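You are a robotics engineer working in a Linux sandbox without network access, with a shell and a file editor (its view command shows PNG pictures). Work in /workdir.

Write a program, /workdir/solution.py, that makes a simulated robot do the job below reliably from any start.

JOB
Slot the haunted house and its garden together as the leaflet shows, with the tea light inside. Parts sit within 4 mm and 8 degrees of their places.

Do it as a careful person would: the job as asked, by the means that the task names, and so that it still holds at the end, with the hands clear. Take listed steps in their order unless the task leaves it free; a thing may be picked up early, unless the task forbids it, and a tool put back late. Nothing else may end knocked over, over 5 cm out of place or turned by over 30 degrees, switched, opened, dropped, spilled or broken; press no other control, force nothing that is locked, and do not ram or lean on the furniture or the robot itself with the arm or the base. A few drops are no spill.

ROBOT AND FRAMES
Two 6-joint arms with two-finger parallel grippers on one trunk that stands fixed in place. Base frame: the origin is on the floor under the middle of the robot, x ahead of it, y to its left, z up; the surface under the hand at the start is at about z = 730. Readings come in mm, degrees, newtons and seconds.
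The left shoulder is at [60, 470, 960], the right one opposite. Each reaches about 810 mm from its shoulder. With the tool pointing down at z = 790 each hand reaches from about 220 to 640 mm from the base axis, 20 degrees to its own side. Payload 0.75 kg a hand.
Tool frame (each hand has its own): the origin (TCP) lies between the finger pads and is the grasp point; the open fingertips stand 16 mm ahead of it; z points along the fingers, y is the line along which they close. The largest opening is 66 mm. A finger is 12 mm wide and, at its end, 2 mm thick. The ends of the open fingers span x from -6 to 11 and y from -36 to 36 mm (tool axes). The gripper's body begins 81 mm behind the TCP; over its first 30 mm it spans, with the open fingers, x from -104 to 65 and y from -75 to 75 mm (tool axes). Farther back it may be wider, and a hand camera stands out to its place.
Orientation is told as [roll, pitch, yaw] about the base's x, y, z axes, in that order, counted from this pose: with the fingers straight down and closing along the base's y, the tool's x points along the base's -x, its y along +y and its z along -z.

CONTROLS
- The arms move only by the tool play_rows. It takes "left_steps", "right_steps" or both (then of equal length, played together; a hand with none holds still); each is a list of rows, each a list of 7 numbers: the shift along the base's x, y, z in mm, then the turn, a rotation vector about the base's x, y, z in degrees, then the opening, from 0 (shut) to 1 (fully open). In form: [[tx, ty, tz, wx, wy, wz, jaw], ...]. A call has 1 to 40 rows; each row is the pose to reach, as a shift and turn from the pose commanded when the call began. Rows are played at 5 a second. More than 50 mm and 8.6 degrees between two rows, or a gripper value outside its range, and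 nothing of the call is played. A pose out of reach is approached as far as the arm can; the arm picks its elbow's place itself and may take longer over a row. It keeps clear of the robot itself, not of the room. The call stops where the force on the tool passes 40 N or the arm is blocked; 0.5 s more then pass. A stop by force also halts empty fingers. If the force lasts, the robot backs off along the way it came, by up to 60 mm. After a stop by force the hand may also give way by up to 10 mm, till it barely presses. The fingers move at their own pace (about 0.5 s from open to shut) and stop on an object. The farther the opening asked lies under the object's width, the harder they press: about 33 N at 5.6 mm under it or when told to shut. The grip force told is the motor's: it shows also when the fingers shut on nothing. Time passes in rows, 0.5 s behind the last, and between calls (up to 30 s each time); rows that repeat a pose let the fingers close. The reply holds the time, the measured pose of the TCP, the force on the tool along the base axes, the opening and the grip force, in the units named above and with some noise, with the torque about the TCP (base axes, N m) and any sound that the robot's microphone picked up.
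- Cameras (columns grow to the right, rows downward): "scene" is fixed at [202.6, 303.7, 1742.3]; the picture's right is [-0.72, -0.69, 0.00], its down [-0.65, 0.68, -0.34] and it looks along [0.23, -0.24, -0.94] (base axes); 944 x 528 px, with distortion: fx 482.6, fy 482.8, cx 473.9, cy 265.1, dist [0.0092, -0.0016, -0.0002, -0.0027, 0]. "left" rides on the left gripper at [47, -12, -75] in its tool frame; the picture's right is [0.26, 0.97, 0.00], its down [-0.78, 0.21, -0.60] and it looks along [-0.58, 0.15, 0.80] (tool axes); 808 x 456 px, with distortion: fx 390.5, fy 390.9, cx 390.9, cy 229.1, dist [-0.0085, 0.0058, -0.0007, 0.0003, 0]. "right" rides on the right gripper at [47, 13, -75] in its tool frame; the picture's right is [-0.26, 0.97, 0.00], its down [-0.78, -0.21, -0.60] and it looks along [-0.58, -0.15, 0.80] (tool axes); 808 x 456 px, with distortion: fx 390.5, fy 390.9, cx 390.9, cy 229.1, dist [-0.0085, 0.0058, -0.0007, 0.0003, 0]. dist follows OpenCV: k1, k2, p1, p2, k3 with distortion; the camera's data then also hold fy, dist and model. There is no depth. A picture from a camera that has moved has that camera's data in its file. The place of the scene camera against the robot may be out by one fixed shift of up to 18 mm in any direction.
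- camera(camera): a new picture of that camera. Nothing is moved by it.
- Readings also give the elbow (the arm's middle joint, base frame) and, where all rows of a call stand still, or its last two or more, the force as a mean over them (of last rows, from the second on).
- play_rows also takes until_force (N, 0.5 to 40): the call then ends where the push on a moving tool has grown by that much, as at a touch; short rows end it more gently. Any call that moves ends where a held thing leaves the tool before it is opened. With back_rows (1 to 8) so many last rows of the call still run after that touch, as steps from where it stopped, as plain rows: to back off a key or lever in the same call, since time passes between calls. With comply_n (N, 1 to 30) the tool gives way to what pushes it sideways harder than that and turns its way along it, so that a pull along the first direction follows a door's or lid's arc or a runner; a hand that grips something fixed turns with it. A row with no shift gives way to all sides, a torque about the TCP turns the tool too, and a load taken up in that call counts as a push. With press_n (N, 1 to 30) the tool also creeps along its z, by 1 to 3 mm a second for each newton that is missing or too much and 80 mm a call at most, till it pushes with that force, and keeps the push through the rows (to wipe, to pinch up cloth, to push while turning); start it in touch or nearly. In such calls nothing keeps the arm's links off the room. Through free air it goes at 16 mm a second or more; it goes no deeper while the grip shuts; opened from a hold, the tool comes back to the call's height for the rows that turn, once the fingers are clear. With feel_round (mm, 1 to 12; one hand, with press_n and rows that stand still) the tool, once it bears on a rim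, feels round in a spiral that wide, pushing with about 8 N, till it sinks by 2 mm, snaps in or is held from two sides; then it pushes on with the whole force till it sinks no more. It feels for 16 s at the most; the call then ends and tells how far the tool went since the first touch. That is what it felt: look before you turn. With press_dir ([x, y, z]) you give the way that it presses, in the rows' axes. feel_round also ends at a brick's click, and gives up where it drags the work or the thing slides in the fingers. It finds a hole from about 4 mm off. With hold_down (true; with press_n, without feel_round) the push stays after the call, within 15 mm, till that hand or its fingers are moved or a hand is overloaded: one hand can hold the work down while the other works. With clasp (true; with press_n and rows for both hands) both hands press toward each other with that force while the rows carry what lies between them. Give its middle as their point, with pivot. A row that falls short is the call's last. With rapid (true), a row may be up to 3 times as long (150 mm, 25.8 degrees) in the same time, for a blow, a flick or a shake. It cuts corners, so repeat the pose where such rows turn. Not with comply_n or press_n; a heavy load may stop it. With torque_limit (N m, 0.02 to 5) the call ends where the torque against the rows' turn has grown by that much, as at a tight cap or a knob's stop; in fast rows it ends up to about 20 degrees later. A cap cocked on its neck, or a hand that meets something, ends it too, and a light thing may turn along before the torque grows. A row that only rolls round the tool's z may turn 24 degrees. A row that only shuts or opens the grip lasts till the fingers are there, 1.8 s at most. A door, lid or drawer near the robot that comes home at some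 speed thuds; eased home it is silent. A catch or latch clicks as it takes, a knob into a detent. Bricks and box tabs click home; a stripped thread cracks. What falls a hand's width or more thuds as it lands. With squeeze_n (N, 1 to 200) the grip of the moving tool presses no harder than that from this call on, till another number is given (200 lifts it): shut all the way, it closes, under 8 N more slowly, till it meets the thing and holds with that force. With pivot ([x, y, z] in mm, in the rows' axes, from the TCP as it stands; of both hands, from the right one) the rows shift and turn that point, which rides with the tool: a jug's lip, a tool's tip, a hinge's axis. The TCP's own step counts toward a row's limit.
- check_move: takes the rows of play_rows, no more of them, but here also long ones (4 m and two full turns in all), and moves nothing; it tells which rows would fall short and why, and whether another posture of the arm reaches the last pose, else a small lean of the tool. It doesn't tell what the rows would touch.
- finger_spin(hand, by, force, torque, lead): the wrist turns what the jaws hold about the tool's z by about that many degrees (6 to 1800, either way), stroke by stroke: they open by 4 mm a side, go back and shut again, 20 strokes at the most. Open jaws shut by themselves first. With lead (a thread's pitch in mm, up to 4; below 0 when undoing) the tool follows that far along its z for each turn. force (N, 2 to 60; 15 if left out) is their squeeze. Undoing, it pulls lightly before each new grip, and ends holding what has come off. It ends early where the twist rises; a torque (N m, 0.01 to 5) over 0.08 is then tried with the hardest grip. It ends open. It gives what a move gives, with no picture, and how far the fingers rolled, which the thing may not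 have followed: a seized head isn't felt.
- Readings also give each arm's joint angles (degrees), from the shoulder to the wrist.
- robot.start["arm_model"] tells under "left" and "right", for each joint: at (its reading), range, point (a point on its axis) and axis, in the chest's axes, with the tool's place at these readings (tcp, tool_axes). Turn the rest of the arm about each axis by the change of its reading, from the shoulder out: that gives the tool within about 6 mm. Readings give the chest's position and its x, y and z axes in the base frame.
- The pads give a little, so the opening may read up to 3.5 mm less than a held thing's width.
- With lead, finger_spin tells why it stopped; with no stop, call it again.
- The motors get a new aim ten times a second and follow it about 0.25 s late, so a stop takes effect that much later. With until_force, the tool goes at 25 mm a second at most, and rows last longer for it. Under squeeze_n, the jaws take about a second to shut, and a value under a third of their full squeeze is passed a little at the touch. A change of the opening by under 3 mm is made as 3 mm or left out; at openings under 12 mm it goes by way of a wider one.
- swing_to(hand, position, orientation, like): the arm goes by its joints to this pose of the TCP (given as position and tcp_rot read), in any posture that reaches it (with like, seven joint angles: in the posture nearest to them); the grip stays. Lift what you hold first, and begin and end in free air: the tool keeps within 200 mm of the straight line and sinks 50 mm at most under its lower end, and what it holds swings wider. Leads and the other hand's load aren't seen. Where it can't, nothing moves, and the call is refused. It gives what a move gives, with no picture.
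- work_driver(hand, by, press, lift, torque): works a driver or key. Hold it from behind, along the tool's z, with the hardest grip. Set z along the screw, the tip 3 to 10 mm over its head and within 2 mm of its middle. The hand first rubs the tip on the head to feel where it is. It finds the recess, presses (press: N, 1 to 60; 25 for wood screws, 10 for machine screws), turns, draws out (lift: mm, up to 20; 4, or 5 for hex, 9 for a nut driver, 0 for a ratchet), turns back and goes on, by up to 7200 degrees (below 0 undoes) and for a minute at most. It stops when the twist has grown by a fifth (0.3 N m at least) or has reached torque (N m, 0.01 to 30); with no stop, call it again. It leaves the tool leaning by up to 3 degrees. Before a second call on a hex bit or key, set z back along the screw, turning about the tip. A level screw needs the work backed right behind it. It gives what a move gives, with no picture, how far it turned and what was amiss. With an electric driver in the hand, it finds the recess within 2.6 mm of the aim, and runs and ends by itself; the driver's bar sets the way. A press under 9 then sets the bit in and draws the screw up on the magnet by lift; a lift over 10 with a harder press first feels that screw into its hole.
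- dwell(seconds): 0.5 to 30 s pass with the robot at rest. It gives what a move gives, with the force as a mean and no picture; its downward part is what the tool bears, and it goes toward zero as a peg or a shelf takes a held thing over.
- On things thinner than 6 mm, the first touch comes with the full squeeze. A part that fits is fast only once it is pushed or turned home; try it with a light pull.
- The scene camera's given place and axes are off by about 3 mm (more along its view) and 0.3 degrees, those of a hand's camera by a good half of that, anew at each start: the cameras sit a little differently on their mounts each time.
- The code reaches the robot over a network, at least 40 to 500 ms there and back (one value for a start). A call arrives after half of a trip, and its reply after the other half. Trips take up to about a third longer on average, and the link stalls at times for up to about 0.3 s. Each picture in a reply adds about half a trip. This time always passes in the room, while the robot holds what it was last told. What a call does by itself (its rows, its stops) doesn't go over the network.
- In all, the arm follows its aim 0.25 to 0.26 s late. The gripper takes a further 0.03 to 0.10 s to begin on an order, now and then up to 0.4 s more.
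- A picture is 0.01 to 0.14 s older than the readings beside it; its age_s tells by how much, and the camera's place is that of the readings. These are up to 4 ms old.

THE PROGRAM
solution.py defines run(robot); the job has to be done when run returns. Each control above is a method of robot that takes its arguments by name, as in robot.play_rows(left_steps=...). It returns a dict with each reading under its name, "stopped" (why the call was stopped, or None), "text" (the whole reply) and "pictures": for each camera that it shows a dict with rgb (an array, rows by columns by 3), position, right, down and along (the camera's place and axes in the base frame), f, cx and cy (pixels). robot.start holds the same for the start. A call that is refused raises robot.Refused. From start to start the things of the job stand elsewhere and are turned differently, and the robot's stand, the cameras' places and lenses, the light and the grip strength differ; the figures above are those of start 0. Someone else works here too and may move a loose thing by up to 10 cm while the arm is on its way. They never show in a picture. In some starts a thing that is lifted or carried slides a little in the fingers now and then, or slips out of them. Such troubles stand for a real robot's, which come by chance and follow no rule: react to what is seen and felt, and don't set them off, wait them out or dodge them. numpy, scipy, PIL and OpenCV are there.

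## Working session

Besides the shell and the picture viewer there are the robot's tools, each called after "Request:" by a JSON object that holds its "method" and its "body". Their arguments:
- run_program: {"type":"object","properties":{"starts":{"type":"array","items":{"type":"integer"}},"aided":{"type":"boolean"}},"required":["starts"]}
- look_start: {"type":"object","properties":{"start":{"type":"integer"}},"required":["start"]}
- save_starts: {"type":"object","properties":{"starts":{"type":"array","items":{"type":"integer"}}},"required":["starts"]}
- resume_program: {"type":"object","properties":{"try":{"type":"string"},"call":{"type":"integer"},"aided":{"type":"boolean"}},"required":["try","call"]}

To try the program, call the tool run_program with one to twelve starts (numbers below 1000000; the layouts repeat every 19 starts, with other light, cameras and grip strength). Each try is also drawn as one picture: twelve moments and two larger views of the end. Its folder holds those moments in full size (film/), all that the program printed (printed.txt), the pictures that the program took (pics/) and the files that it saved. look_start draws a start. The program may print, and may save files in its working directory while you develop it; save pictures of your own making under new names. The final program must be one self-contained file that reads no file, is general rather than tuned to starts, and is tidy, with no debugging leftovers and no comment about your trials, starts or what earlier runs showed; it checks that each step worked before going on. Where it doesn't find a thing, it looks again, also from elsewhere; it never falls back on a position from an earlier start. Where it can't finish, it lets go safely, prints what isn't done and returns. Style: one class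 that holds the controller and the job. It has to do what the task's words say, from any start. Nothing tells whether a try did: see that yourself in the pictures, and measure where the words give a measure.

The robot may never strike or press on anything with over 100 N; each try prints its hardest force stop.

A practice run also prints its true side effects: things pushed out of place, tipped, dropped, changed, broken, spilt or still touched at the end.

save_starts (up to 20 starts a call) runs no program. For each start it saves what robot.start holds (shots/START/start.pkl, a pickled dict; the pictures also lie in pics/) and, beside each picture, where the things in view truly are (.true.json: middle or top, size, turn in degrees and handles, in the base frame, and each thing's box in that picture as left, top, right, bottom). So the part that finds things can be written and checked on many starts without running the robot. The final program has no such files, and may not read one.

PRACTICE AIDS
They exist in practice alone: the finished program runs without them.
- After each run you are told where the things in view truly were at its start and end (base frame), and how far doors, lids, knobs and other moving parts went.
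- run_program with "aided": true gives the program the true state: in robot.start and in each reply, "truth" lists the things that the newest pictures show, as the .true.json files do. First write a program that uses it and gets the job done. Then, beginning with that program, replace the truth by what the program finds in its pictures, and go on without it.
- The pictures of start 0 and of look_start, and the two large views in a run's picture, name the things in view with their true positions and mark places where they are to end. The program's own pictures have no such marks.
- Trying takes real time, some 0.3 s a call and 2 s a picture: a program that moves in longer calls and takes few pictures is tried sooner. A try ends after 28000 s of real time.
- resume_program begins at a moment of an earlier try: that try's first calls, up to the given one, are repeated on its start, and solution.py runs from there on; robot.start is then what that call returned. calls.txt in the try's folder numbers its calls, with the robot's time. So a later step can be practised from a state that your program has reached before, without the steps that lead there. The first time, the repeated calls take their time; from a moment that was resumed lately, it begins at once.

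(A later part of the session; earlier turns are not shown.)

```bash
cd /workdir && cat src/h_job.py
```

```text
    # ---- keeping track of things

    def inspect(self, thing):
        """Whether a thing is about where it is thought to be; looks from another side if need be."""
        arm = self.idle_arm(world(thing)[:3, 3])
        anchors = [thing.parent] if self.is_set(thing) else []
        for _ in range(2):
            self.aim_at(arm, thing, anchors)
            if self.measure([self.look(arm)], [thing], search=24):
                return True
        return False

    def is_set(self, thing):
        return thing.parent is not None and root_of(thing) is self.base

    def seek(self, thing, reach):
        """Looks for a thing that stands by itself, from where it was outward."""
        was, rests = thing.local, thing.kind.rests
        centre = np.r_[carry(was, thing.shape.middle)[:2], self.mat]
        searches = [(rests, self.mat - 3)]
        if thing.name not in BOARDS:
            falls = thing.kind.falls
            searches += [(falls, self.mat - 3), (rests + falls, self.mat + SLAB)]
        self.things.remove(thing)
        try:
            for view in self.survey_views(centre, reach):
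                if any(self.spot(thing, view, *search) for search in searches):
                    return True
            thing.local = was
            return False
        finally:
            self.things.append(thing)

    def keep_track(self, thing):
        """Makes sure where a thing is. It may have been moved with its board, or by itself."""
        if self.inspect(thing):
            return
        board = root_of(thing)
        if board is not thing and (self.inspect(board) or self.seek(board, 160)):
            if self.inspect(thing):
                return
        attach(thing, None)
        thing.play = BOARD_PLAY if thing.name in BOARDS else LOOSE_PLAY
        if not (self.seek(thing, np.inf) and self.inspect(thing)):
            raise RuntimeError(f"the {thing.name} is nowhere to be seen")

    def watch(self, arm, support):
        """Places a held part against its support, with both cameras."""
        for _ in range(3):
            if self.measure([self.look(arm), self.look(arm.other)], [arm.held, support]):
                return
            self.aim_at(arm.other, arm.held, [support])
        raise RuntimeError(f"the {arm.held.name} isn't seen over the {support.name}")

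    def find_in_hand(self, arm, then=None):
        """Sees with the other camera how a part lies in the fingers."""
        for _ in range(2):
            self.aim_at(arm.other, arm.held, then=then)
            if self.measure([self.look(arm.other)], [arm.held], (), 30, [(arm.held, LOOSE_PLAY)]):
                return
        raise RuntimeError(f"the {arm.held.name} isn't seen in the {arm.side} hand")

    def like_turn(self, part, goal):
        """Of a goal's turns in which a part looks alike, the one nearest to the part's."""
        goals = goal @ part.kind.turns
        return goals[length(step_of(inverse(goals) @ world(part))[:, 3:]).argmin()]

    def offset_from(self, part, goal):
        return step_of(inverse(self.like_turn(part, goal)) @ world(part))

    def has_entered(self, part, task):
        offset = self.offset_from(part, self.goal_of(task))
        return offset[2] < task.depth - 2 and length(offset[:2]) < 2.5 and length(offset[3:]) < 15

    def sits_in_place(self, part, task):
        offset = self.offset_from(part, self.goal_of(task))
        middle = carry(moved(offset), part.shape.middle) - part.shape.middle
        spin = offset[3:5] if part.name == "tea light" else offset[3:]
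        return max(length(middle), length(offset[:3])) < 3.6 and offset[2] < 2 and length(spin) < 6

    # ---- taking hold, and letting go

    def way_out(self, arm, hand, obstacles):
        """A pose near a given one that has more room, and a free straight way from it."""
        ways, lengths = unit([Z, Z - hand[:3, 2] * 1.01, -hand[:3, 2]]), np.arange(6, 80, 6)
        poses = (shift(ways[:, None] * lengths[:, None]) @ hand).reshape(-1, 4, 4)
        gaps = gaps_between(gripper(round(arm.width)), poses, obstacles, 14)
        gaps = np.where(joint_room(joints_for(arm.side, poses)) > -4, gaps, -99).reshape(3, -1)
        worth = gaps + 5 * np.sqrt(np.clip(np.minimum.accumulate(gaps, axis=1) + 1, 0, 9)) - lengths / 20
        worth += 3 * np.minimum(1, np.minimum.accumulate(gaps, axis=1))
        return poses[worth.argmax()]

    def grip(self, arm, part, hold):
        """Closes the fingers on a part, with the hand at a pose in the part's frame."""
        giver = self.holder_of(part)
        self.set_opening(arm, part.kind.opening)
        obstacles = self.obstacles(None) + (self.bodies(giver) if giver else [])
        stand_off = inverse(world(part)) @ self.way_out(arm, world(part) @ hold, obstacles)
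        self.travel(arm, joints_for(arm.side, world(part) @ stand_off))
        free = [(part, GIVEN_PLAY)] if giver else None
        if not self.measure([self.look(arm)], [], [part], 24, free) and not giver:
            raise RuntimeError(f"the {part.name} isn't where it was")
        self.trace(arm, between(world(part) @ stand_off, world(part) @ hold,
                                (0, 0, 0.1, 0.25, 0.4, 0.55, 0.7, 0.8, 0.9, 0.96, 1)))
        self.set_opening(arm, 0)
        if not max(0.8, part.kind.width - 6) < arm.width < part.kind.opening - 4:
            self.let_go(arm, part.kind.opening)
            raise RuntimeError(f"the {arm.side} hand missed the {part.name}")

    def carry_off(self, arm, part, grasp):
        arm.held, arm.grip.local = part, PADS
        part.parent, part.local = arm.grip, inverse(grasp @ PADS)

    def let_go(self, arm, opening):
        """Eases off, opens the fingers and draws them clear."""
        self.glide(arm, world(arm.hand), touching=True)
        arm.held = None
        self.set_opening(arm, opening)
        obstacles = self.obstacles(None) + self.bodies(arm.other)
        self.glide(arm, self.way_out(arm, world(arm.hand), obstacles), 3)

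    def lift(self, arm, board):
        """Lifts a gripped part; a card is rocked as it rises, lest its board come along."""
        part, hand = arm.held, world(arm.hand)
        rises = np.r_[0, 0, 0, 0, np.linspace(0.5, 13, 14), 17, 22, 27, LIFT]
        rocks = np.sin(np.arange(len(rises)) * np.pi / 2) * (rises < 11) * 0.6 * is_card(part)
        rocking = about(world(part)[:3, 3], turn(Z, rocks))
        self.trace(arm, shift(rises[:, None] * Z) @ rocking @ hand, True)
        if board and not (self.measure([self.look(arm)], [], [board]) or self.inspect(board)):
            self.glide(arm, hand, 2, True)
            self.let_go(arm, part.kind.opening)
            attach(part, board)
            raise RuntimeError(f"the {board.name} came along with the {part.name}")

    def drag(self, board, goal):
        """Slides the base by its rim, or a rack by one of its cards."""
        self.keep_track(board)
        handles = [board] if board is self.base else [t for t in self.things if t.parent is board]
        motion, options = goal @ inverse(board.local), []
        for handle in handles:
            kind = handle.kind
            for arm, hold in zip(self.arms, self.holds(handle, world(handle), kind.grasps).values()):
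                hands = world(handle) @ hold.twists @ kind.grasps
                costs = (hold.costs + kind.costs + awkwardness(arm.side, motion @ hands, LIFT)
                         + (hands[:, 2, 3] - self.mat) / 20 + length(hands[:, :2, 3] - board.local[:2, 3]) / 50)
                best = costs.argmin()
                options.append((costs[best], arm, handle, hold.twists[best] @ kind.grasps[best]))
        cost, arm, handle, hold = min(options, key=lambda option: option[0])
        if not np.isfinite(cost):
            raise RuntimeError(f"no hand can slide the {board.name}")
        self.grip(arm, handle, hold)
        aim = world(arm.hand)
        for _ in range(2):
            start, rest = world(arm.hand), goal[:3, 3] - board.local[:3, 3]
            swing = (heading(goal[:2, 0]) - heading(board.local[:2, 0]) + 180) % 360 - 180
            if length(rest[:2]) < 5 and abs(swing) < 3:
                break
            aim = shift(rest * (1, 1, 0)) @ about(board.local[:3, 3], turn(Z, swing)) @ aim
            self.glide(arm, aim, 2.5, True)
            gone = world(arm.hand) @ inverse(start)
            gone = shift((world(arm.hand) - start)[:3, 3] * (1, 1, 0)) @ about(start[:3, 3], turn(Z, heading(gone[:2, 0])))
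            board.local = gone @ board.local
            if not self.measure([self.look(arm)], [], [board], 24):
                break
        self.let_go(arm, handle.kind.opening)
        for thing in [board] + self.loose_parts():
            if gaps_between(board.shape, board.local[None], [thing])[0] < 3:
                self.keep_track(thing)

    def hand_over(self, giver, posture, take):
        taker, part = giver.other, giver.held
        self.travel(giver, posture)
        self.find_in_hand(giver, joints_for(taker.side, world(part) @ take @ BACKED_OFF))
        self.grip(taker, part, take)
        self.carry_off(taker, part, take)
        self.let_go(giver, part.kind.opening)

    # ---- setting a part

    def carry_through(self, arm, goal, poses):
        """Takes a held part through poses over a goal; tells how high above it the part ends."""
        self.trace(arm, goal @ poses @ inverse(self.in_hand(arm)), True)
        return (inverse(goal) @ world(arm.held))[2, 3]

    def nest(self, arm, goal, entry, attempt):
        """Works the held part's foot into its hole, by the handiest corner or by the next one."""
        part, obstacles = arm.held, self.obstacles(arm.held) + self.bodies(arm.other)

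        def cost(corner):
            poses = goal @ nesting(part.kind.peg, corner, entry)[(6, 19), :]
            hands = poses @ inverse(self.in_hand(arm))
            gap = min(gaps_between(gripper(round(arm.width)), hands, obstacles, 10).min(),
                      7 + gaps_between(part.shape, poses[:1], obstacles, 10)[0])
            lever = abs(inverse(self.in_hand(arm))[0, 3] - corner[0] * part.kind.peg.toe[0])
            return strain(joints_for(arm.side, hands)).sum() + 12 / max(0.1, gap) + lever / 30

        rated = sorted((cost(corner), corner) for corner in itertools.product((-1, 1), repeat=2))
        handy = [corner for price, corner in rated if price <= rated[0][0] + 6]
        poses = nesting(part.kind.peg, handy[attempt % len(handy)], entry)
        now = inverse(goal) @ world(part)
        return self.carry_through(arm, goal, np.vstack([between(now, poses[0], (0, 0.5)), poses]))

    def work_down(self, arm, goal, sway):
        """Lowers the held part in short stretches, swaying it, for as long as it sinks."""
        rise, beat = (inverse(goal) @ world(arm.held))[2, 3], np.arange(11) * np.pi / 2
        sways = sway * np.minimum(1, np.arange(11)[::-1] / 3)
        while True:
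            rises = np.linspace(rise - 1, max(rise - 14, -2.5), 11)
            poses = (shift(np.c_[sways * np.sin(beat * 0.6), sways * np.sin(beat), rises])
                     @ turn(Z, 0.5 * sways * np.sin(beat * 0.75)))
            rise = self.carry_through(arm, goal, poses)
            if rises[-1] < -2 or rise > rises[-1] + 7:
                return

    def seat(self, arm, task):
        """Brings a held part over its place and works it home, while the other hand watches."""
        part, support, entry = arm.held, self.support_for(task), task.depth
        hold = self.holds(part, self.goal_of(task), inverse(self.in_hand(arm))[None], task)[arm.side]
        seat = task.place @ hold.twists[0]
        hover = shift((entry + HOVER) * Z) @ world(support) @ seat
        if not self.has_entered(part, task):
            self.travel(arm, joints_for(arm.side, hover @ inverse(self.in_hand(arm))))
        self.aim_at(arm.other, part, [support])
        self.watch(arm, support)
        for attempt in range(6):
            goal = world(support) @ seat
            before, entered = self.offset_from(part, goal), self.has_entered(part, task)
            if not entered and part.kind.peg and entry:
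                entered = self.nest(arm, goal, entry, attempt) < entry - 1.5
            elif not entered:
                heights = np.r_[before[2], max(before[2], entry + 8), entry + 6, entry + 4]
                self.carry_through(arm, goal, shift(heights[:, None] * Z))
                entered = True
            if entered:
                self.work_down(arm, self.like_turn(part, self.ideal_of(task)), min(attempt / 2, 1.5))
            self.watch(arm, support)
            offset = self.offset_from(part, world(support) @ seat)
            at_rest = abs(offset[2] - before[2]) < 0.8
            if offset[2] < (2.2 if at_rest else 1.2) and length(offset[:2]) < 2.5:
                return
        raise RuntimeError(f"the {part.name} doesn't go home")

    def release(self, arm, support):
        part = arm.held
        attach(part, support)
        part.play = SLOTTED_PLAY if support else LOOSE_PLAY
        openings = (part.kind.opening, (part.kind.opening + part.kind.snug) // 2)
        roomy = [opening for opening in openings
                 if crowding(world(arm.hand)[None], LIFT, opening, self.obstacles(part))[0] < 1.5]
        self.let_go(arm, max(roomy + [part.kind.snug]))
        if not self.measure([self.look(arm.other)], [part]):
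            self.keep_track(part)

    def make_room(self, part, task, cost):
        """Slides a rack if that makes a part in it or behind it much easier to fetch."""
        holds = self.holds(part, world(part), part.kind.grasps).values()
        rack = min(self.racks(), key=lambda rack: length((world(part) - rack.local)[:3, 3]))
        if (min(hold.costs.min() for hold in holds) > 4.5
                and any(thing.parent is rack for thing in self.things)):
            pose = self.best_rack_pose(rack, part, task, cost)
            if pose is not None:
                self.drag(rack, pose)
                return True
        return False

    def advance(self, part, task):
        """Does the next thing that brings a part nearer to its place."""
        plan, holder = self.plan(part, task), self.holder_of(part)
        if not holder and self.make_room(part, task, plan.cost):
            return
        if not np.isfinite(plan.cost):
            raise RuntimeError(f"no grasp takes the {part.name} to its place")
        if not holder:
            board = part.parent
            self.grip(plan.arm, part, plan.twist @ plan.grasp)
            self.carry_off(plan.arm, part, plan.grasp)
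            if not (plan.way == "straight" and self.has_entered(part, task)):
                self.lift(plan.arm, board)
        if plan.way == "handover":
            self.hand_over(plan.arm, plan.posture, plan.take)
        elif plan.way == "stopover":
            self.seat(plan.arm, plan.task)
            self.release(plan.arm, None)
        else:
            self.seat(plan.arm, task)
            self.release(plan.arm, self.support_for(task))

    def recover(self, task):
        """After a mishap: draws the hands clear, and sees what they still hold."""
        for arm in self.arms:
            part = arm.held
            if part and arm.width < max(0.8, part.kind.width - 6):
                attach(part, None)
                arm.held, part.play = None, LOOSE_PLAY
            if not arm.held:
                self.let_go(arm, max(arm.opening, min(FULL_OPENING, round(arm.width) + 16)))
        for arm in filter(lambda arm: arm.held, self.arms):
            low = carry(world(arm.held), arm.held.shape.cloud)[:, 2].min()
            rise = np.clip(self.goal_of(task)[2, 3] + task.depth + LIFT - low, 1, task.depth + LIFT)
            self.glide(arm, shift(rise * Z) @ world(arm.hand), 3, True)
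            self.take_command(arm)
            self.find_in_hand(arm)
            self.keep_track(self.support_for(task))

    def persist(self, action, task):
        """Repeats an action till it tells that it is done, and recovers from mishaps on the way."""
        shaken = False
        for _ in range(12):
            try:
                if shaken:
                    self.recover(task)
                shaken = False
                if action():
                    return
            except Exception as mishap:
                print(f"At the {task.name}: {mishap}.")
                shaken = True
        raise RuntimeError(f"the {task.name} doesn't get to its place")

    def set_part(self, task):
        taken = [part for number, part in self.set_parts.items() if number != task.number]
        part = max((thing for thing in self.things
                    if thing.name == task.name and not any(thing is other for other in taken)),
                   key=lambda thing: abs(world(thing)[1, 3]))

        def is_home():
            return not self.holder_of(part) and self.sits_in_place(part, task)

        def go_on():
            if not self.holder_of(part):
                self.keep_track(part)
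            if not is_home():
                self.advance(part, task)
            return is_home()

        self.persist(go_on, task)
        attach(part, self.support_for(task))
        self.set_parts[task.number] = part

    def place_base(self):
        pose = self.best_base_pose()
        if pose is not None:
            self.drag(self.base, pose)
        return True

    def check_work(self):
        """Looks the set parts over from both sides, and strikes off those that have shifted."""
        views = []
        for arm in self.arms:
            self.aim_at(arm, self.base)
            views.append(self.look(arm))
            self.park(arm)
        for task in LEAFLET[1:]:
            part = self.set_parts.get(task.number)
            if part and not (self.measure(views, [part], search=0) and self.sits_in_place(part, task)
                             or self.inspect(part) and self.sits_in_place(part, task)):
                del self.set_parts[task.number]
        return True

    def get_ready(self):
        if not self.things:
            for arm in self.arms:
                self.take_command(arm)
            self.find_base()
        if self.mat is None:
            self.calibrate()
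        self.survey()
        return True

    def assemble(self):
        for _ in range(3):
            for task in LEAFLET:
                if task.number not in self.set_parts:
                    if len(self.set_parts) == 1:
                        self.persist(self.place_base, task)
                    self.set_part(task)
            self.persist(self.check_work, LEAFLET[-1])
            if len(self.set_parts) == len(LEAFLET):
                return

    def put_down(self, arm):
        """Lays a held part on the mat, where there is room."""
        part, hand = arm.held, world(arm.hand)
        low = min(carry(world(part), part.shape.cloud)[:, 2].min(), hand[2, 3] - FINGERTIP)
        steps = grid(range(280, 520, 20), range(-400, 401, 20), [self.mat + LIFT])
        steps -= (*hand[:2, 3], low)
        joints = joints_for(arm.side, shift(steps[np.argsort(length(steps))]) @ hand)
        joints = joints[joint_room(joints) > 0]
        self.travel(arm, *joints[self.clearance(arm, joints, self.obstacles(part)) > LIFT - 8][:5])
        self.glide(arm, shift((1 - LIFT) * Z) @ world(arm.hand), 3, True)
        attach(part, None)
        self.let_go(arm, part.kind.opening)

    def run(self):
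        try:
            self.persist(self.get_ready, LEAFLET[0])
            self.assemble()
        except RuntimeError as mishap:
            print(f"Stopping: {mishap}.")
        for arm in self.arms:
            try:
                if arm.held:
                    self.put_down(arm)
                self.park(arm)
            except Exception as mishap:
                print(f"The {arm.side} hand isn't clear: {mishap}.")
        undone = [task.name for task in LEAFLET if task.number not in self.set_parts]
        print("Not done: " + ", ".join(undone) + "." if undone else "All parts are in their places.")


def run(robot):
    HouseBuilder(robot).run()
```

Request:
{"method": "run_program", "body": {"starts": [38,39,40,42,43,44,45,46,47,49,53,56]}}

```text
start 38: the program ran to its end; ended at 399 s after 147 calls; force stops 1, the hardest at 40 N; side effects: none; picture: runs/023_start38/film.png
truly, at the start (base frame, mm): garden base middle [457.0, 50.0, 745.0], turned 12.0 degrees; door wall middle [615.0, 280.0, 804.0], turned -90.0 degrees; window wall middle [615.0, 407.0, 804.0], turned -90.0 degrees; side wall middle [550.0, 280.0, 772.0], turned -90.0 degrees; side wall middle [550.0, 407.0, 772.0], turned -90.0 degrees; black tree middle [615.0, -190.0, 797.0], turned -90.0 degrees; brown tree middle [616.0, -305.0, 792.0], turned -90.0 degrees; card ghost middle [550.0, -190.0, 775.0], turned -90.0 degrees; card pumpkin middle [490.0, -315.0, 767.0], turned -90.0 degrees; gravestone middle [490.0, -170.0, 768.0], turned -90.0 degrees; gravestone middle [490.0, -240.0, 768.0], turned -90.0 degrees; fence middle [490.0, 280.0, 763.0], turned -90.0 degrees; fence middle [490.0, 407.0, 763.0], turned -90.0 degrees; card bat middle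 [550.0, -290.0, 763.0], turned -90.0 degrees; tea light middle [367.0, -142.0, 756.0], turned 148.0 degrees; roof middle [387.0, 355.0, 781.0], turned 22.0 degrees
truly, at the end (base frame, mm): garden base middle [457.0, 51.0, 745.0], turned 12.0 degrees; door wall middle [615.0, 280.0, 804.0], turned -90.0 degrees; window wall middle [615.0, 407.0, 804.0], turned -90.0 degrees; side wall middle [550.0, 280.0, 772.0], turned -90.0 degrees; side wall middle [550.0, 407.0, 772.0], turned -90.0 degrees; black tree middle [615.0, -190.0, 797.0], turned -90.0 degrees; brown tree middle [616.0, -305.0, 792.0], turned -90.0 degrees; card ghost middle [550.0, -190.0, 775.0], turned -90.0 degrees; card pumpkin middle [490.0, -315.0, 767.0], turned -90.0 degrees; gravestone middle [490.0, -170.0, 768.0], turned -90.0 degrees; gravestone middle [490.0, -240.0, 768.0], turned -90.0 degrees; fence middle [490.0, 280.0, 763.0], turned -90.0 degrees; fence middle [490.0, 407.0, 763.0], turned -90.0 degrees; card bat middle [550.0, -290.0, 763.0], turned -90.0 degrees; tea light middle [435.0, 86.0, 764.0], turned 100.0 degrees; roof middle [387.0, 355.0, 781.0], turned 22.0 degrees
At the window wall: the left hand missed the base.
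At the window wall: the left hand missed the base.
At the window wall: the left arm stopped: stopped in row 1 (left hand): the force on the tool passed its limit at 40 N (the readings are from after the stop); the commanded pose is now the measured one.
At the window wall: the left hand missed the base.
FAIL too many mishaps
1 set 398.9 cpu 113

start 39: the program ran to its end; ended at 1920 s after 596 calls; force stops 0; side effects: house tree2 is still touched; picture: runs/023_start39/film.png
truly, at the start (base frame, mm): garden base middle [430.0, 42.0, 745.0], turned -90.0 degrees; door wall middle [560.0, 276.0, 804.0], turned -90.0 degrees; window wall middle [560.0, 403.0, 804.0], turned -90.0 degrees; side wall middle [495.0, 277.0, 772.0], turned -90.0 degrees; side wall middle [495.0, 404.0, 772.0], turned -90.0 degrees; black tree middle [559.0, -194.0, 797.0], turned -90.0 degrees; brown tree middle [560.0, -309.0, 792.0], turned -90.0 degrees; card ghost middle [494.0, -193.0, 775.0], turned -90.0 degrees; card pumpkin middle [434.0, -318.0, 767.0], turned -90.0 degrees; gravestone middle [434.0, -173.0, 768.0], turned -90.0 degrees; gravestone middle [434.0, -243.0, 768.0], turned -90.0 degrees; fence middle [435.0, 277.0, 763.0], turned -90.0 degrees; fence middle [435.0, 404.0, 763.0], turned -90.0 degrees; card bat middle [494.0, -293.0, 763.0], turned -90.0 degrees; tea light middle [281.0, -13.0, 756.0], turned 29.0 degrees; roof middle [306.0, 295.0, 781.0], turned -64.0 degrees
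truly, at the end (base frame, mm): garden base middle [431.0, 43.0, 745.0], turned -90.0 degrees; door wall middle [435.0, 57.0, 804.0], turned -89.0 degrees; window wall middle [503.0, 58.0, 804.0], turned 90.0 degrees; side wall middle [469.0, 15.0, 782.0], turned -180.0 degrees; side wall middle [469.0, 100.0, 782.0], turned -180.0 degrees; black tree middle [488.0, -48.0, 806.0], turned -90.0 degrees; brown tree middle [486.0, -52.0, 935.0], turned -179.0 degrees; card ghost middle [494.0, -194.0, 775.0], turned -90.0 degrees; card pumpkin middle [434.0, -319.0, 767.0], turned -90.0 degrees; gravestone middle [434.0, -174.0, 768.0], turned -90.0 degrees; gravestone middle [434.0, -244.0, 768.0], turned -90.0 degrees; fence middle [435.0, 277.0, 763.0], turned -90.0 degrees; fence middle [435.0, 404.0, 763.0], turned -90.0 degrees; card bat middle [469.0, 57.0, 903.0], turned -90.0 degrees; roof middle [468.0, 57.0, 849.0], turned 90.0 degrees; tower middle [481.0, 158.0, 798.0], turned 90.0 degrees
At the brown tree: the brown tree isn't seen over the black tree.
At the brown tree: the black tree is nowhere to be seen.
At the brown tree: the black tree is nowhere to be seen.
At the brown tree: the black tree is nowhere to be seen.
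FAIL too many mishaps
10 set 1919.7 cpu 384

start 40: the program ran to its end; ended at 1820 s after 724 calls; force stops 0; side effects: none; picture: runs/023_start40/film.png
truly, at the start (base frame, mm): garden base middle [508.0, -53.0, 745.0], turned -92.0 degrees; door wall middle [645.0, 178.0, 804.0], turned -92.0 degrees; window wall middle [649.0, 305.0, 804.0], turned -92.0 degrees; side wall middle [580.0, 180.0, 772.0], turned -92.0 degrees; side wall middle [584.0, 307.0, 772.0], turned -92.0 degrees; black tree middle [631.0, -292.0, 797.0], turned -92.0 degrees; brown tree middle [628.0, -407.0, 792.0], turned -92.0 degrees; card ghost middle [566.0, -290.0, 775.0], turned -92.0 degrees; card pumpkin middle [502.0, -413.0, 767.0], turned -92.0 degrees; gravestone middle [506.0, -268.0, 768.0], turned -92.0 degrees; gravestone middle [504.0, -338.0, 768.0], turned -92.0 degrees; fence middle [520.0, 181.0, 763.0], turned -92.0 degrees; fence middle [524.0, 308.0, 763.0], turned -92.0 degrees; card bat middle [563.0, -390.0, 763.0], turned -92.0 degrees; tea light middle [387.0, -255.0, 756.0], turned 16.0 degrees; roof middle [410.0, 288.0, 781.0], turned 50.0 degrees
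truly, at the end (base frame, mm): garden base middle [478.0, -67.0, 745.0], turned -80.0 degrees; door wall middle [480.0, -51.0, 804.0], turned -80.0 degrees; window wall middle [548.0, -40.0, 804.0], turned -80.0 degrees; side wall middle [521.0, -87.0, 782.0], turned -170.0 degrees; side wall middle [506.0, -4.0, 782.0], turned -170.0 degrees; black tree middle [546.0, -154.0, 797.0], turned -80.0 degrees; brown tree middle [546.0, -154.0, 802.0], turned -170.0 degrees; card ghost middle [421.0, 43.0, 775.0], turned -80.0 degrees; card pumpkin middle [430.0, -13.0, 767.0], turned -80.0 degrees; gravestone middle [461.0, -188.0, 768.0], turned -80.0 degrees; gravestone middle [451.0, -129.0, 768.0], turned -80.0 degrees; fence middle [412.0, -165.0, 763.0], turned -80.0 degrees; fence middle [381.0, 13.0, 763.0], turned 100.0 degrees; card bat middle [518.0, -45.0, 903.0], turned -80.0 degrees; tea light middle [513.0, -45.0, 764.0], turned 103.0 degrees; roof middle [518.0, -45.0, 849.0], turned -80.0 degrees
At the roof: no grasp takes the roof to its place.
At the tower: the tower doesn't go home.
At the roof: no grasp takes the roof to its place.
At the roof: no grasp takes the roof to its place.
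At the roof: no grasp takes the roof to its place.
At the roof: no grasp takes the roof to its place.
FAIL too many mishaps
16 set 1819.9 cpu 217

start 42: the program ran to its end; ended at 1609 s after 589 calls; force stops 0; side effects: none; picture: runs/023_start42/film.png
truly, at the start (base frame, mm): garden base middle [438.0, -6.0, 745.0], turned -88.0 degrees; door wall middle [561.0, 232.0, 804.0], turned -88.0 degrees; window wall middle [558.0, 359.0, 804.0], turned -88.0 degrees; side wall middle [496.0, 231.0, 772.0], turned -88.0 degrees; side wall middle [493.0, 357.0, 772.0], turned -88.0 degrees; black tree middle [575.0, -237.0, 797.0], turned -88.0 degrees; brown tree middle [579.0, -352.0, 792.0], turned -88.0 degrees; card ghost middle [510.0, -239.0, 775.0], turned -88.0 degrees; card pumpkin middle [454.0, -366.0, 767.0], turned -88.0 degrees; gravestone middle [450.0, -221.0, 768.0], turned -88.0 degrees; gravestone middle [452.0, -291.0, 768.0], turned -88.0 degrees; fence middle [436.0, 229.0, 763.0], turned -88.0 degrees; fence middle [433.0, 356.0, 763.0], turned -88.0 degrees; card bat middle [513.0, -339.0, 763.0], turned -88.0 degrees; roof middle [319.0, 291.0, 781.0], turned 42.0 degrees; tower middle [320.0, -379.0, 796.0], turned -132.0 degrees
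truly, at the end (base frame, mm): garden base middle [404.0, -28.0, 745.0], turned -75.0 degrees; door wall middle [405.0, -13.0, 804.0], turned -76.0 degrees; window wall middle [471.0, 4.0, 804.0], turned -76.0 degrees; side wall middle [448.0, -45.0, 782.0], turned -166.0 degrees; side wall middle [427.0, 36.0, 782.0], turned 14.0 degrees; black tree middle [479.0, -110.0, 797.0], turned -75.0 degrees; brown tree middle [479.0, -109.0, 802.0], turned -166.0 degrees; card ghost middle [338.0, 77.0, 775.0], turned -75.0 degrees; card pumpkin middle [352.0, 23.0, 767.0], turned 104.0 degrees; gravestone middle [396.0, -150.0, 768.0], turned 104.0 degrees; gravestone middle [381.0, -92.0, 768.0], turned 105.0 degrees; fence middle [346.0, -132.0, 763.0], turned -76.0 degrees; fence middle [301.0, 43.0, 763.0], turned 105.0 degrees; card bat middle [438.0, -4.0, 903.0], turned -76.0 degrees; roof middle [438.0, -4.0, 849.0], turned -76.0 degrees; tower middle [424.0, 97.0, 798.0], turned 105.0 degrees
All parts are in their places.
17 set 1609.3 cpu 202

start 43: the program ran to its end; ended at 1077 s after 427 calls; force stops 0; side effects: none; picture: runs/023_start43/film.png
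truly, at the start (base frame, mm): garden base middle [453.0, -54.0, 745.0], turned -90.0 degrees; door wall middle [583.0, 180.0, 804.0], turned -90.0 degrees; window wall middle [584.0, 307.0, 804.0], turned -90.0 degrees; side wall middle [518.0, 181.0, 772.0], turned -90.0 degrees; side wall middle [519.0, 308.0, 772.0], turned -90.0 degrees; black tree middle [582.0, -290.0, 797.0], turned -90.0 degrees; brown tree middle [583.0, -405.0, 792.0], turned -90.0 degrees; card ghost middle [517.0, -289.0, 775.0], turned -90.0 degrees; card pumpkin middle [457.0, -414.0, 767.0], turned -90.0 degrees; gravestone middle [457.0, -269.0, 768.0], turned -90.0 degrees; gravestone middle [457.0, -339.0, 768.0], turned -90.0 degrees; fence middle [458.0, 181.0, 763.0], turned -90.0 degrees; fence middle [459.0, 308.0, 763.0], turned -90.0 degrees; card bat middle [517.0, -389.0, 763.0], turned -90.0 degrees; tea light middle [300.0, 43.0, 756.0], turned 77.0 degrees; roof middle [352.0, 289.0, 781.0], turned 71.0 degrees
truly, at the end (base frame, mm): garden base middle [416.0, -51.0, 745.0], turned -78.0 degrees; door wall middle [418.0, -35.0, 804.0], turned -78.0 degrees; window wall middle [484.0, -20.0, 804.0], turned -78.0 degrees; side wall middle [459.0, -69.0, 783.0], turned -168.0 degrees; side wall middle [441.0, 13.0, 783.0], turned -168.0 degrees; black tree middle [582.0, -290.0, 797.0], turned -90.0 degrees; brown tree middle [582.0, -405.0, 792.0], turned -90.0 degrees; card ghost middle [517.0, -290.0, 775.0], turned -90.0 degrees; card pumpkin middle [457.0, -414.0, 767.0], turned -90.0 degrees; gravestone middle [457.0, -269.0, 768.0], turned -90.0 degrees; gravestone middle [457.0, -339.0, 768.0], turned -90.0 degrees; fence middle [456.0, 181.0, 763.0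], turned -90.0 degrees; fence middle [457.0, 308.0, 763.0], turned -91.0 degrees; card bat middle [451.0, -27.0, 903.0], turned 102.0 degrees; roof middle [451.0, -27.0, 849.0], turned -78.0 degrees; tower middle [395.0, -572.0, 748.0], turned -78.0 degrees
At the tower: the tower isn't where it was.
At the tower: the tower isn't where it was.
At the tower: the tower isn't where it was.
At the tower: the tower is nowhere to be seen.
FAIL too many mishaps
7 set 1076.4 cpu 250

start 44: the program ran to its end; ended at 948 s after 357 calls; force stops 0; side effects: none; picture: runs/023_start44/film.png
truly, at the start (base frame, mm): garden base middle [468.0, -105.0, 745.0], turned -89.0 degrees; door wall middle [595.0, 131.0, 804.0], turned -89.0 degrees; window wall middle [593.0, 258.0, 804.0], turned -89.0 degrees; side wall middle [530.0, 130.0, 772.0], turned -89.0 degrees; side wall middle [528.0, 257.0, 772.0], turned -89.0 degrees; black tree middle [601.0, -339.0, 797.0], turned -89.0 degrees; brown tree middle [603.0, -454.0, 792.0], turned -89.0 degrees; card ghost middle [536.0, -340.0, 775.0], turned -89.0 degrees; card pumpkin middle [477.0, -465.0, 767.0], turned -89.0 degrees; gravestone middle [475.0, -320.0, 768.0], turned -89.0 degrees; gravestone middle [476.0, -390.0, 768.0], turned -89.0 degrees; fence middle [470.0, 130.0, 763.0], turned -89.0 degrees; fence middle [468.0, 257.0, 763.0], turned -89.0 degrees; card bat middle [537.0, -440.0, 763.0], turned -89.0 degrees; tea light middle [417.0, -315.0, 756.0], turned -104.0 degrees; roof middle [345.0, 187.0, 781.0], turned 39.0 degrees
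truly, at the end (base frame, mm): garden base middle [431.0, -103.0, 745.0], turned -77.0 degrees; door wall middle [431.0, -87.0, 804.0], turned -77.0 degrees; window wall middle [497.0, -72.0, 804.0], turned -77.0 degrees; side wall middle [473.0, -121.0, 782.0], turned -167.0 degrees; side wall middle [454.0, -38.0, 782.0], turned -167.0 degrees; black tree middle [600.0, -339.0, 797.0], turned -89.0 degrees; brown tree middle [601.0, -454.0, 792.0], turned -89.0 degrees; card ghost middle [535.0, -340.0, 775.0], turned -90.0 degrees; card pumpkin middle [476.0, -465.0, 767.0], turned -89.0 degrees; gravestone middle [475.0, -320.0, 768.0], turned -90.0 degrees; gravestone middle [476.0, -390.0, 768.0], turned -89.0 degrees; fence middle [469.0, 129.0, 763.0], turned -89.0 degrees; fence middle [467.0, 256.0, 763.0], turned -89.0 degrees; card bat middle [466.0, -79.0, 903.0], turned 103.0 degrees; roof middle [466.0, -79.0, 849.0], turned -77.0 degrees; tower middle [411.0, -617.0, 748.0], turned -163.0 degrees
At the side wall: the right arm finds no free way.
At the tower: the tower isn't where it was.
At the tower: the tower isn't where it was.
At the tower: the tower isn't where it was.
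At the tower: the tower isn't where it was.
FAIL too many mishaps
7 set 947.5 cpu 112

start 45: the program ran to its end; ended at 439 s after 159 calls; force stops 2, the hardest at 40 N; side effects: none; picture: runs/023_start45/film.png
truly, at the start (base frame, mm): garden base middle [481.0, -12.0, 745.0], turned 91.0 degrees; door wall middle [585.0, 230.0, 804.0], turned -90.0 degrees; window wall middle [585.0, 357.0, 804.0], turned -90.0 degrees; side wall middle [520.0, 230.0, 772.0], turned -90.0 degrees; side wall middle [520.0, 357.0, 772.0], turned -90.0 degrees; black tree middle [582.0, -240.0, 797.0], turned -90.0 degrees; brown tree middle [582.0, -355.0, 792.0], turned -90.0 degrees; card ghost middle [517.0, -240.0, 775.0], turned -90.0 degrees; card pumpkin middle [456.0, -365.0, 767.0], turned -90.0 degrees; gravestone middle [457.0, -220.0, 768.0], turned -90.0 degrees; gravestone middle [456.0, -290.0, 768.0], turned -90.0 degrees; fence middle [460.0, 230.0, 763.0], turned -90.0 degrees; fence middle [460.0, 357.0, 763.0], turned -90.0 degrees; card bat middle [516.0, -340.0, 763.0], turned -90.0 degrees; tea light middle [291.0, -181.0, 756.0], turned 59.0 degrees; roof middle [319.0, 306.0, 781.0], turned -120.0 degrees
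truly, at the end (base frame, mm): garden base middle [485.0, -9.0, 745.0], turned 92.0 degrees; door wall middle [585.0, 230.0, 804.0], turned -90.0 degrees; window wall middle [585.0, 357.0, 804.0], turned -90.0 degrees; side wall middle [520.0, 230.0, 772.0], turned -90.0 degrees; side wall middle [520.0, 357.0, 772.0], turned -90.0 degrees; black tree middle [582.0, -240.0, 797.0], turned -90.0 degrees; brown tree middle [582.0, -355.0, 792.0], turned -90.0 degrees; card ghost middle [517.0, -240.0, 775.0], turned -90.0 degrees; card pumpkin middle [456.0, -365.0, 767.0], turned -90.0 degrees; gravestone middle [457.0, -220.0, 768.0], turned -90.0 degrees; gravestone middle [456.0, -290.0, 768.0], turned -90.0 degrees; fence middle [460.0, 230.0, 763.0], turned -90.0 degrees; fence middle [460.0, 357.0, 763.0], turned -90.0 degrees; card bat middle [516.0, -340.0, 763.0], turned -90.0 degrees; tea light middle [448.0, -24.0, 764.0], turned 135.0 degrees; roof middle [319.0, 306.0, 781.0], turned -120.0 degrees
At the window wall: the right arm stopped: stopped in row 1 (right hand): the force on the tool passed its limit at 40 N (the readings are from after the stop); the commanded pose is now the measured one.
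At the window wall: the right hand missed the base.
At the window wall: the right arm stopped: stopped in row 1 (right hand): the force on the tool passed its limit at 40 N (the readings are from after the stop); the commanded pose is now the measured one.
At the window wall: the right hand missed the base.
FAIL too many mishaps
1 set 438.5 cpu 101

start 46: the program ran to its end; ended at 459 s after 153 calls; force stops 0; side effects: none; picture: runs/023_start46/film.png
truly, at the start (base frame, mm): garden base middle [449.0, 15.0, 745.0], turned -177.0 degrees; door wall middle [615.0, 280.0, 804.0], turned -90.0 degrees; window wall middle [615.0, 407.0, 804.0], turned -90.0 degrees; side wall middle [550.0, 280.0, 772.0], turned -90.0 degrees; side wall middle [550.0, 407.0, 772.0], turned -90.0 degrees; black tree middle [615.0, -190.0, 797.0], turned -90.0 degrees; brown tree middle [616.0, -305.0, 792.0], turned -90.0 degrees; card ghost middle [550.0, -190.0, 775.0], turned -90.0 degrees; card pumpkin middle [490.0, -315.0, 767.0], turned -90.0 degrees; gravestone middle [490.0, -170.0, 768.0], turned -90.0 degrees; gravestone middle [490.0, -240.0, 768.0], turned -90.0 degrees; fence middle [490.0, 280.0, 763.0], turned -90.0 degrees; fence middle [490.0, 407.0, 763.0], turned -90.0 degrees; card bat middle [550.0, -290.0, 763.0], turned -90.0 degrees; tea light middle [301.0, -173.0, 756.0], turned 103.0 degrees; roof middle [363.0, 410.0, 781.0], turned -29.0 degrees
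truly, at the end (base frame, mm): garden base middle [450.0, 16.0, 745.0], turned -177.0 degrees; door wall middle [615.0, 280.0, 804.0], turned -90.0 degrees; window wall middle [615.0, 407.0, 804.0], turned -90.0 degrees; side wall middle [550.0, 280.0, 772.0], turned -90.0 degrees; side wall middle [550.0, 407.0, 772.0], turned -90.0 degrees; black tree middle [615.0, -190.0, 797.0], turned -90.0 degrees; brown tree middle [616.0, -305.0, 792.0], turned -90.0 degrees; card ghost middle [550.0, -190.0, 775.0], turned -90.0 degrees; card pumpkin middle [490.0, -315.0, 767.0], turned -90.0 degrees; gravestone middle [490.0, -240.0, 768.0], turned -90.0 degrees; fence middle [490.0, 280.0, 763.0], turned -90.0 degrees; fence middle [490.0, 407.0, 763.0], turned -90.0 degrees; card bat middle [550.0, -290.0, 763.0], turned -90.0 degrees; tea light middle [467.0, -21.0, 764.0], turned -137.0 degrees; roof middle [363.0, 410.0, 781.0], turned -29.0 degrees; tower middle [363.0, -220.0, 796.0], turned -85.0 degrees
At the window wall: the right hand missed the base.
At the window wall: the right hand missed the base.
At the window wall: the right hand missed the base.
At the window wall: the right hand missed the base.
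FAIL too many mishaps
1 set 459.0 cpu 104

start 47: the program ran to its end; ended at 400 s after 144 calls; force stops 0; side effects: none; picture: runs/023_start47/film.png
truly, at the start (base frame, mm): garden base middle [460.0, -20.0, 745.0], turned 175.0 degrees; door wall middle [615.0, 230.0, 804.0], turned -90.0 degrees; window wall middle [615.0, 357.0, 804.0], turned -90.0 degrees; side wall middle [550.0, 230.0, 772.0], turned -90.0 degrees; side wall middle [550.0, 357.0, 772.0], turned -90.0 degrees; black tree middle [615.0, -240.0, 797.0], turned -90.0 degrees; brown tree middle [616.0, -355.0, 792.0], turned -90.0 degrees; card ghost middle [550.0, -240.0, 775.0], turned -90.0 degrees; gravestone middle [490.0, -220.0, 768.0], turned -90.0 degrees; gravestone middle [490.0, -290.0, 768.0], turned -90.0 degrees; fence middle [490.0, 230.0, 763.0], turned -90.0 degrees; fence middle [490.0, 357.0, 763.0], turned -90.0 degrees; card bat middle [550.0, -340.0, 763.0], turned -90.0 degrees; tea light middle [322.0, -213.0, 756.0], turned -131.0 degrees; roof middle [377.0, 335.0, 781.0], turned -69.0 degrees; tower middle [363.0, -404.0, 796.0], turned -160.0 degrees
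truly, at the end (base frame, mm): garden base middle [462.0, -15.0, 745.0], turned 177.0 degrees; door wall middle [615.0, 230.0, 804.0], turned -90.0 degrees; window wall middle [615.0, 357.0, 804.0], turned -90.0 degrees; side wall middle [550.0, 230.0, 772.0], turned -90.0 degrees; side wall middle [550.0, 357.0, 772.0], turned -90.0 degrees; black tree middle [615.0, -240.0, 797.0], turned -90.0 degrees; brown tree middle [616.0, -355.0, 792.0], turned -90.0 degrees; card ghost middle [550.0, -240.0, 775.0], turned -90.0 degrees; card pumpkin middle [490.0, -365.0, 767.0], turned -90.0 degrees; gravestone middle [490.0, -220.0, 768.0], turned -90.0 degrees; gravestone middle [490.0, -290.0, 768.0], turned -90.0 degrees; fence middle [490.0, 230.0, 763.0], turned -90.0 degrees; fence middle [490.0, 357.0, 763.0], turned -90.0 degrees; card bat middle [550.0, -340.0, 763.0], turned -90.0 degrees; tea light middle [475.0, -53.0, 764.0], turned 105.0 degrees; roof middle [377.0, 335.0, 781.0], turned -69.0 degrees
At the window wall: the right hand missed the base.
At the window wall: the right hand missed the base.
At the window wall: the right hand missed the base.
At the window wall: the right hand missed the base.
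FAIL too many mishaps
1 set 400.2 cpu 105

start 49: the program ran to its end; ended at 2023 s after 702 calls; force stops 0; side effects: none; picture: runs/023_start49/film.png
truly, at the start (base frame, mm): garden base middle [535.0, -105.0, 745.0], turned -90.0 degrees; door wall middle [665.0, 130.0, 804.0], turned -90.0 degrees; window wall middle [665.0, 257.0, 804.0], turned -90.0 degrees; side wall middle [600.0, 130.0, 772.0], turned -90.0 degrees; side wall middle [600.0, 257.0, 772.0], turned -90.0 degrees; black tree middle [665.0, -340.0, 797.0], turned -90.0 degrees; brown tree middle [666.0, -455.0, 792.0], turned -90.0 degrees; card ghost middle [600.0, -340.0, 775.0], turned -90.0 degrees; card pumpkin middle [540.0, -465.0, 767.0], turned -90.0 degrees; gravestone middle [540.0, -320.0, 768.0], turned -90.0 degrees; gravestone middle [540.0, -390.0, 768.0], turned -90.0 degrees; fence middle [540.0, 130.0, 763.0], turned -90.0 degrees; fence middle [540.0, 257.0, 763.0], turned -90.0 degrees; card bat middle [600.0, -440.0, 763.0], turned -90.0 degrees; tea light middle [384.0, -314.0, 756.0], turned 81.0 degrees; roof middle [449.0, 271.0, 781.0], turned -97.0 degrees
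truly, at the end (base frame, mm): garden base middle [497.0, -129.0, 745.0], turned -89.0 degrees; door wall middle [501.0, -113.0, 804.0], turned -89.0 degrees; side wall middle [536.0, -154.0, 782.0], turned -179.0 degrees; side wall middle [534.0, -70.0, 782.0], turned -179.0 degrees; black tree middle [552.0, -225.0, 797.0], turned -89.0 degrees; brown tree middle [552.0, -225.0, 802.0], turned -179.0 degrees; card ghost middle [557.0, -342.0, 775.0], turned -89.0 degrees; card pumpkin middle [498.0, -466.0, 767.0], turned -89.0 degrees; gravestone middle [496.0, -323.0, 768.0], turned -89.0 degrees; gravestone middle [462.0, -261.0, 752.0], turned 164.0 degrees; fence middle [519.0, 135.0, 763.0], turned -75.0 degrees; fence middle [486.0, 258.0, 763.0], turned -75.0 degrees; card bat middle [535.0, -112.0, 903.0], turned -89.0 degrees; roof middle [535.0, -112.0, 849.0], turned 91.0 degrees; tower middle [544.0, -11.0, 798.0], turned -179.0 degrees; spire middle [545.0, -10.0, 881.0], turned -178.0 degrees
At the roof: the right arm stopped: stopped in row 8 (right hand): the held thing left the tool; the commanded pose is now the measured one.
At the brown tree: the brown tree isn't seen over the black tree.
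At the gravestone: the right arm stopped: stopped in row 7 (right hand): the held thing left the tool; the commanded pose is now the measured one.
At the gravestone: the gravestone is nowhere to be seen.
At the gravestone: the gravestone is nowhere to be seen.
At the gravestone: the gravestone is nowhere to be seen.
FAIL too many mishaps
11 set 2022.4 cpu 554

start 53: the program ran to its end; ended at 1630 s after 615 calls; force stops 0; side effects: house spire broken; picture: runs/023_start53/film.png
truly, at the start (base frame, mm): garden base middle [482.0, 49.0, 745.0], turned -91.0 degrees; door wall middle [614.0, 283.0, 804.0], turned -91.0 degrees; window wall middle [616.0, 410.0, 804.0], turned -91.0 degrees; side wall middle [549.0, 284.0, 772.0], turned -91.0 degrees; side wall middle [551.0, 411.0, 772.0], turned -91.0 degrees; black tree middle [609.0, -187.0, 797.0], turned -91.0 degrees; brown tree middle [608.0, -302.0, 792.0], turned -91.0 degrees; card ghost middle [544.0, -186.0, 775.0], turned -91.0 degrees; card pumpkin middle [482.0, -311.0, 767.0], turned -91.0 degrees; gravestone middle [484.0, -166.0, 768.0], turned -91.0 degrees; gravestone middle [483.0, -236.0, 768.0], turned -91.0 degrees; fence middle [489.0, 284.0, 763.0], turned -91.0 degrees; fence middle [491.0, 411.0, 763.0], turned -91.0 degrees; card bat middle [542.0, -286.0, 763.0], turned -91.0 degrees; tea light middle [341.0, -166.0, 756.0], turned -19.0 degrees; roof middle [347.0, 341.0, 781.0], turned -107.0 degrees
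truly, at the end (base frame, mm): garden base middle [440.0, 46.0, 745.0], turned -90.0 degrees; door wall middle [444.0, 61.0, 804.0], turned -90.0 degrees; window wall middle [512.0, 61.0, 804.0], turned -90.0 degrees; side wall middle [477.0, 19.0, 782.0], turned 0.0 degrees; side wall middle [478.0, 103.0, 782.0], turned 180.0 degrees; black tree middle [491.0, -51.0, 797.0], turned -90.0 degrees; brown tree middle [492.0, -51.0, 802.0], turned 179.0 degrees; card ghost middle [403.0, 165.0, 775.0], turned -90.0 degrees; card pumpkin middle [402.0, 108.0, 767.0], turned -90.0 degrees; gravestone middle [401.0, -69.0, 768.0], turned -90.0 degrees; gravestone middle [402.0, -9.0, 768.0], turned -90.0 degrees; fence middle [357.0, -38.0, 763.0], turned -90.0 degrees; fence middle [358.0, 142.0, 763.0], turned 90.0 degrees; card bat middle [478.0, 61.0, 903.0], turned -90.0 degrees; roof middle [478.0, 61.0, 849.0], turned 90.0 degrees; tower middle [491.0, 162.0, 798.0], turned 90.0 degrees
At the roof: the roof isn't where it was.
All parts are in their places.
17 set 1630.0 cpu 188

start 56: the program ran to its end; ended at 1776 s after 617 calls; force stops 0; side effects: none; picture: runs/023_start56/film.png
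truly, at the start (base frame, mm): garden base middle [475.0, -109.0, 745.0], turned -91.0 degrees; door wall middle [609.0, 124.0, 804.0], turned -91.0 degrees; window wall middle [610.0, 251.0, 804.0], turned -91.0 degrees; side wall middle [544.0, 125.0, 772.0], turned -91.0 degrees; side wall middle [545.0, 252.0, 772.0], turned -91.0 degrees; black tree middle [602.0, -345.0, 797.0], turned -91.0 degrees; brown tree middle [602.0, -460.0, 792.0], turned -91.0 degrees; card ghost middle [537.0, -345.0, 775.0], turned -91.0 degrees; card pumpkin middle [475.0, -469.0, 767.0], turned -91.0 degrees; gravestone middle [477.0, -324.0, 768.0], turned -91.0 degrees; gravestone middle [477.0, -394.0, 768.0], turned -91.0 degrees; fence middle [484.0, 126.0, 763.0], turned -91.0 degrees; fence middle [485.0, 253.0, 763.0], turned -91.0 degrees; card bat middle [536.0, -445.0, 763.0], turned -91.0 degrees; tea light middle [290.0, -285.0, 756.0], turned -132.0 degrees; roof middle [395.0, 298.0, 776.0], turned 92.0 degrees
truly, at the end (base frame, mm): garden base middle [439.0, -106.0, 745.0], turned -78.0 degrees; door wall middle [441.0, -90.0, 804.0], turned -79.0 degrees; window wall middle [507.0, -76.0, 804.0], turned -79.0 degrees; side wall middle [482.0, -124.0, 782.0], turned -168.0 degrees; side wall middle [465.0, -42.0, 782.0], turned -168.0 degrees; black tree middle [509.0, -191.0, 797.0], turned -78.0 degrees; brown tree middle [509.0, -191.0, 802.0], turned -169.0 degrees; card ghost middle [378.0, 3.0, 775.0], turned -79.0 degrees; card pumpkin middle [389.0, -52.0, 767.0], turned 102.0 degrees; gravestone middle [425.0, -227.0, 768.0], turned -78.0 degrees; gravestone middle [413.0, -168.0, 768.0], turned 102.0 degrees; fence middle [376.0, -205.0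, 763.0], turned -78.0 degrees; fence middle [340.0, -30.0, 763.0], turned -78.0 degrees; card bat middle [476.0, -83.0, 903.0], turned 102.0 degrees; roof middle [476.0, -83.0, 849.0], turned -78.0 degrees; tower middle [464.0, 18.0, 798.0], turned -168.0 degrees
All parts are in their places.
17 set 1775.5 cpu 211
```

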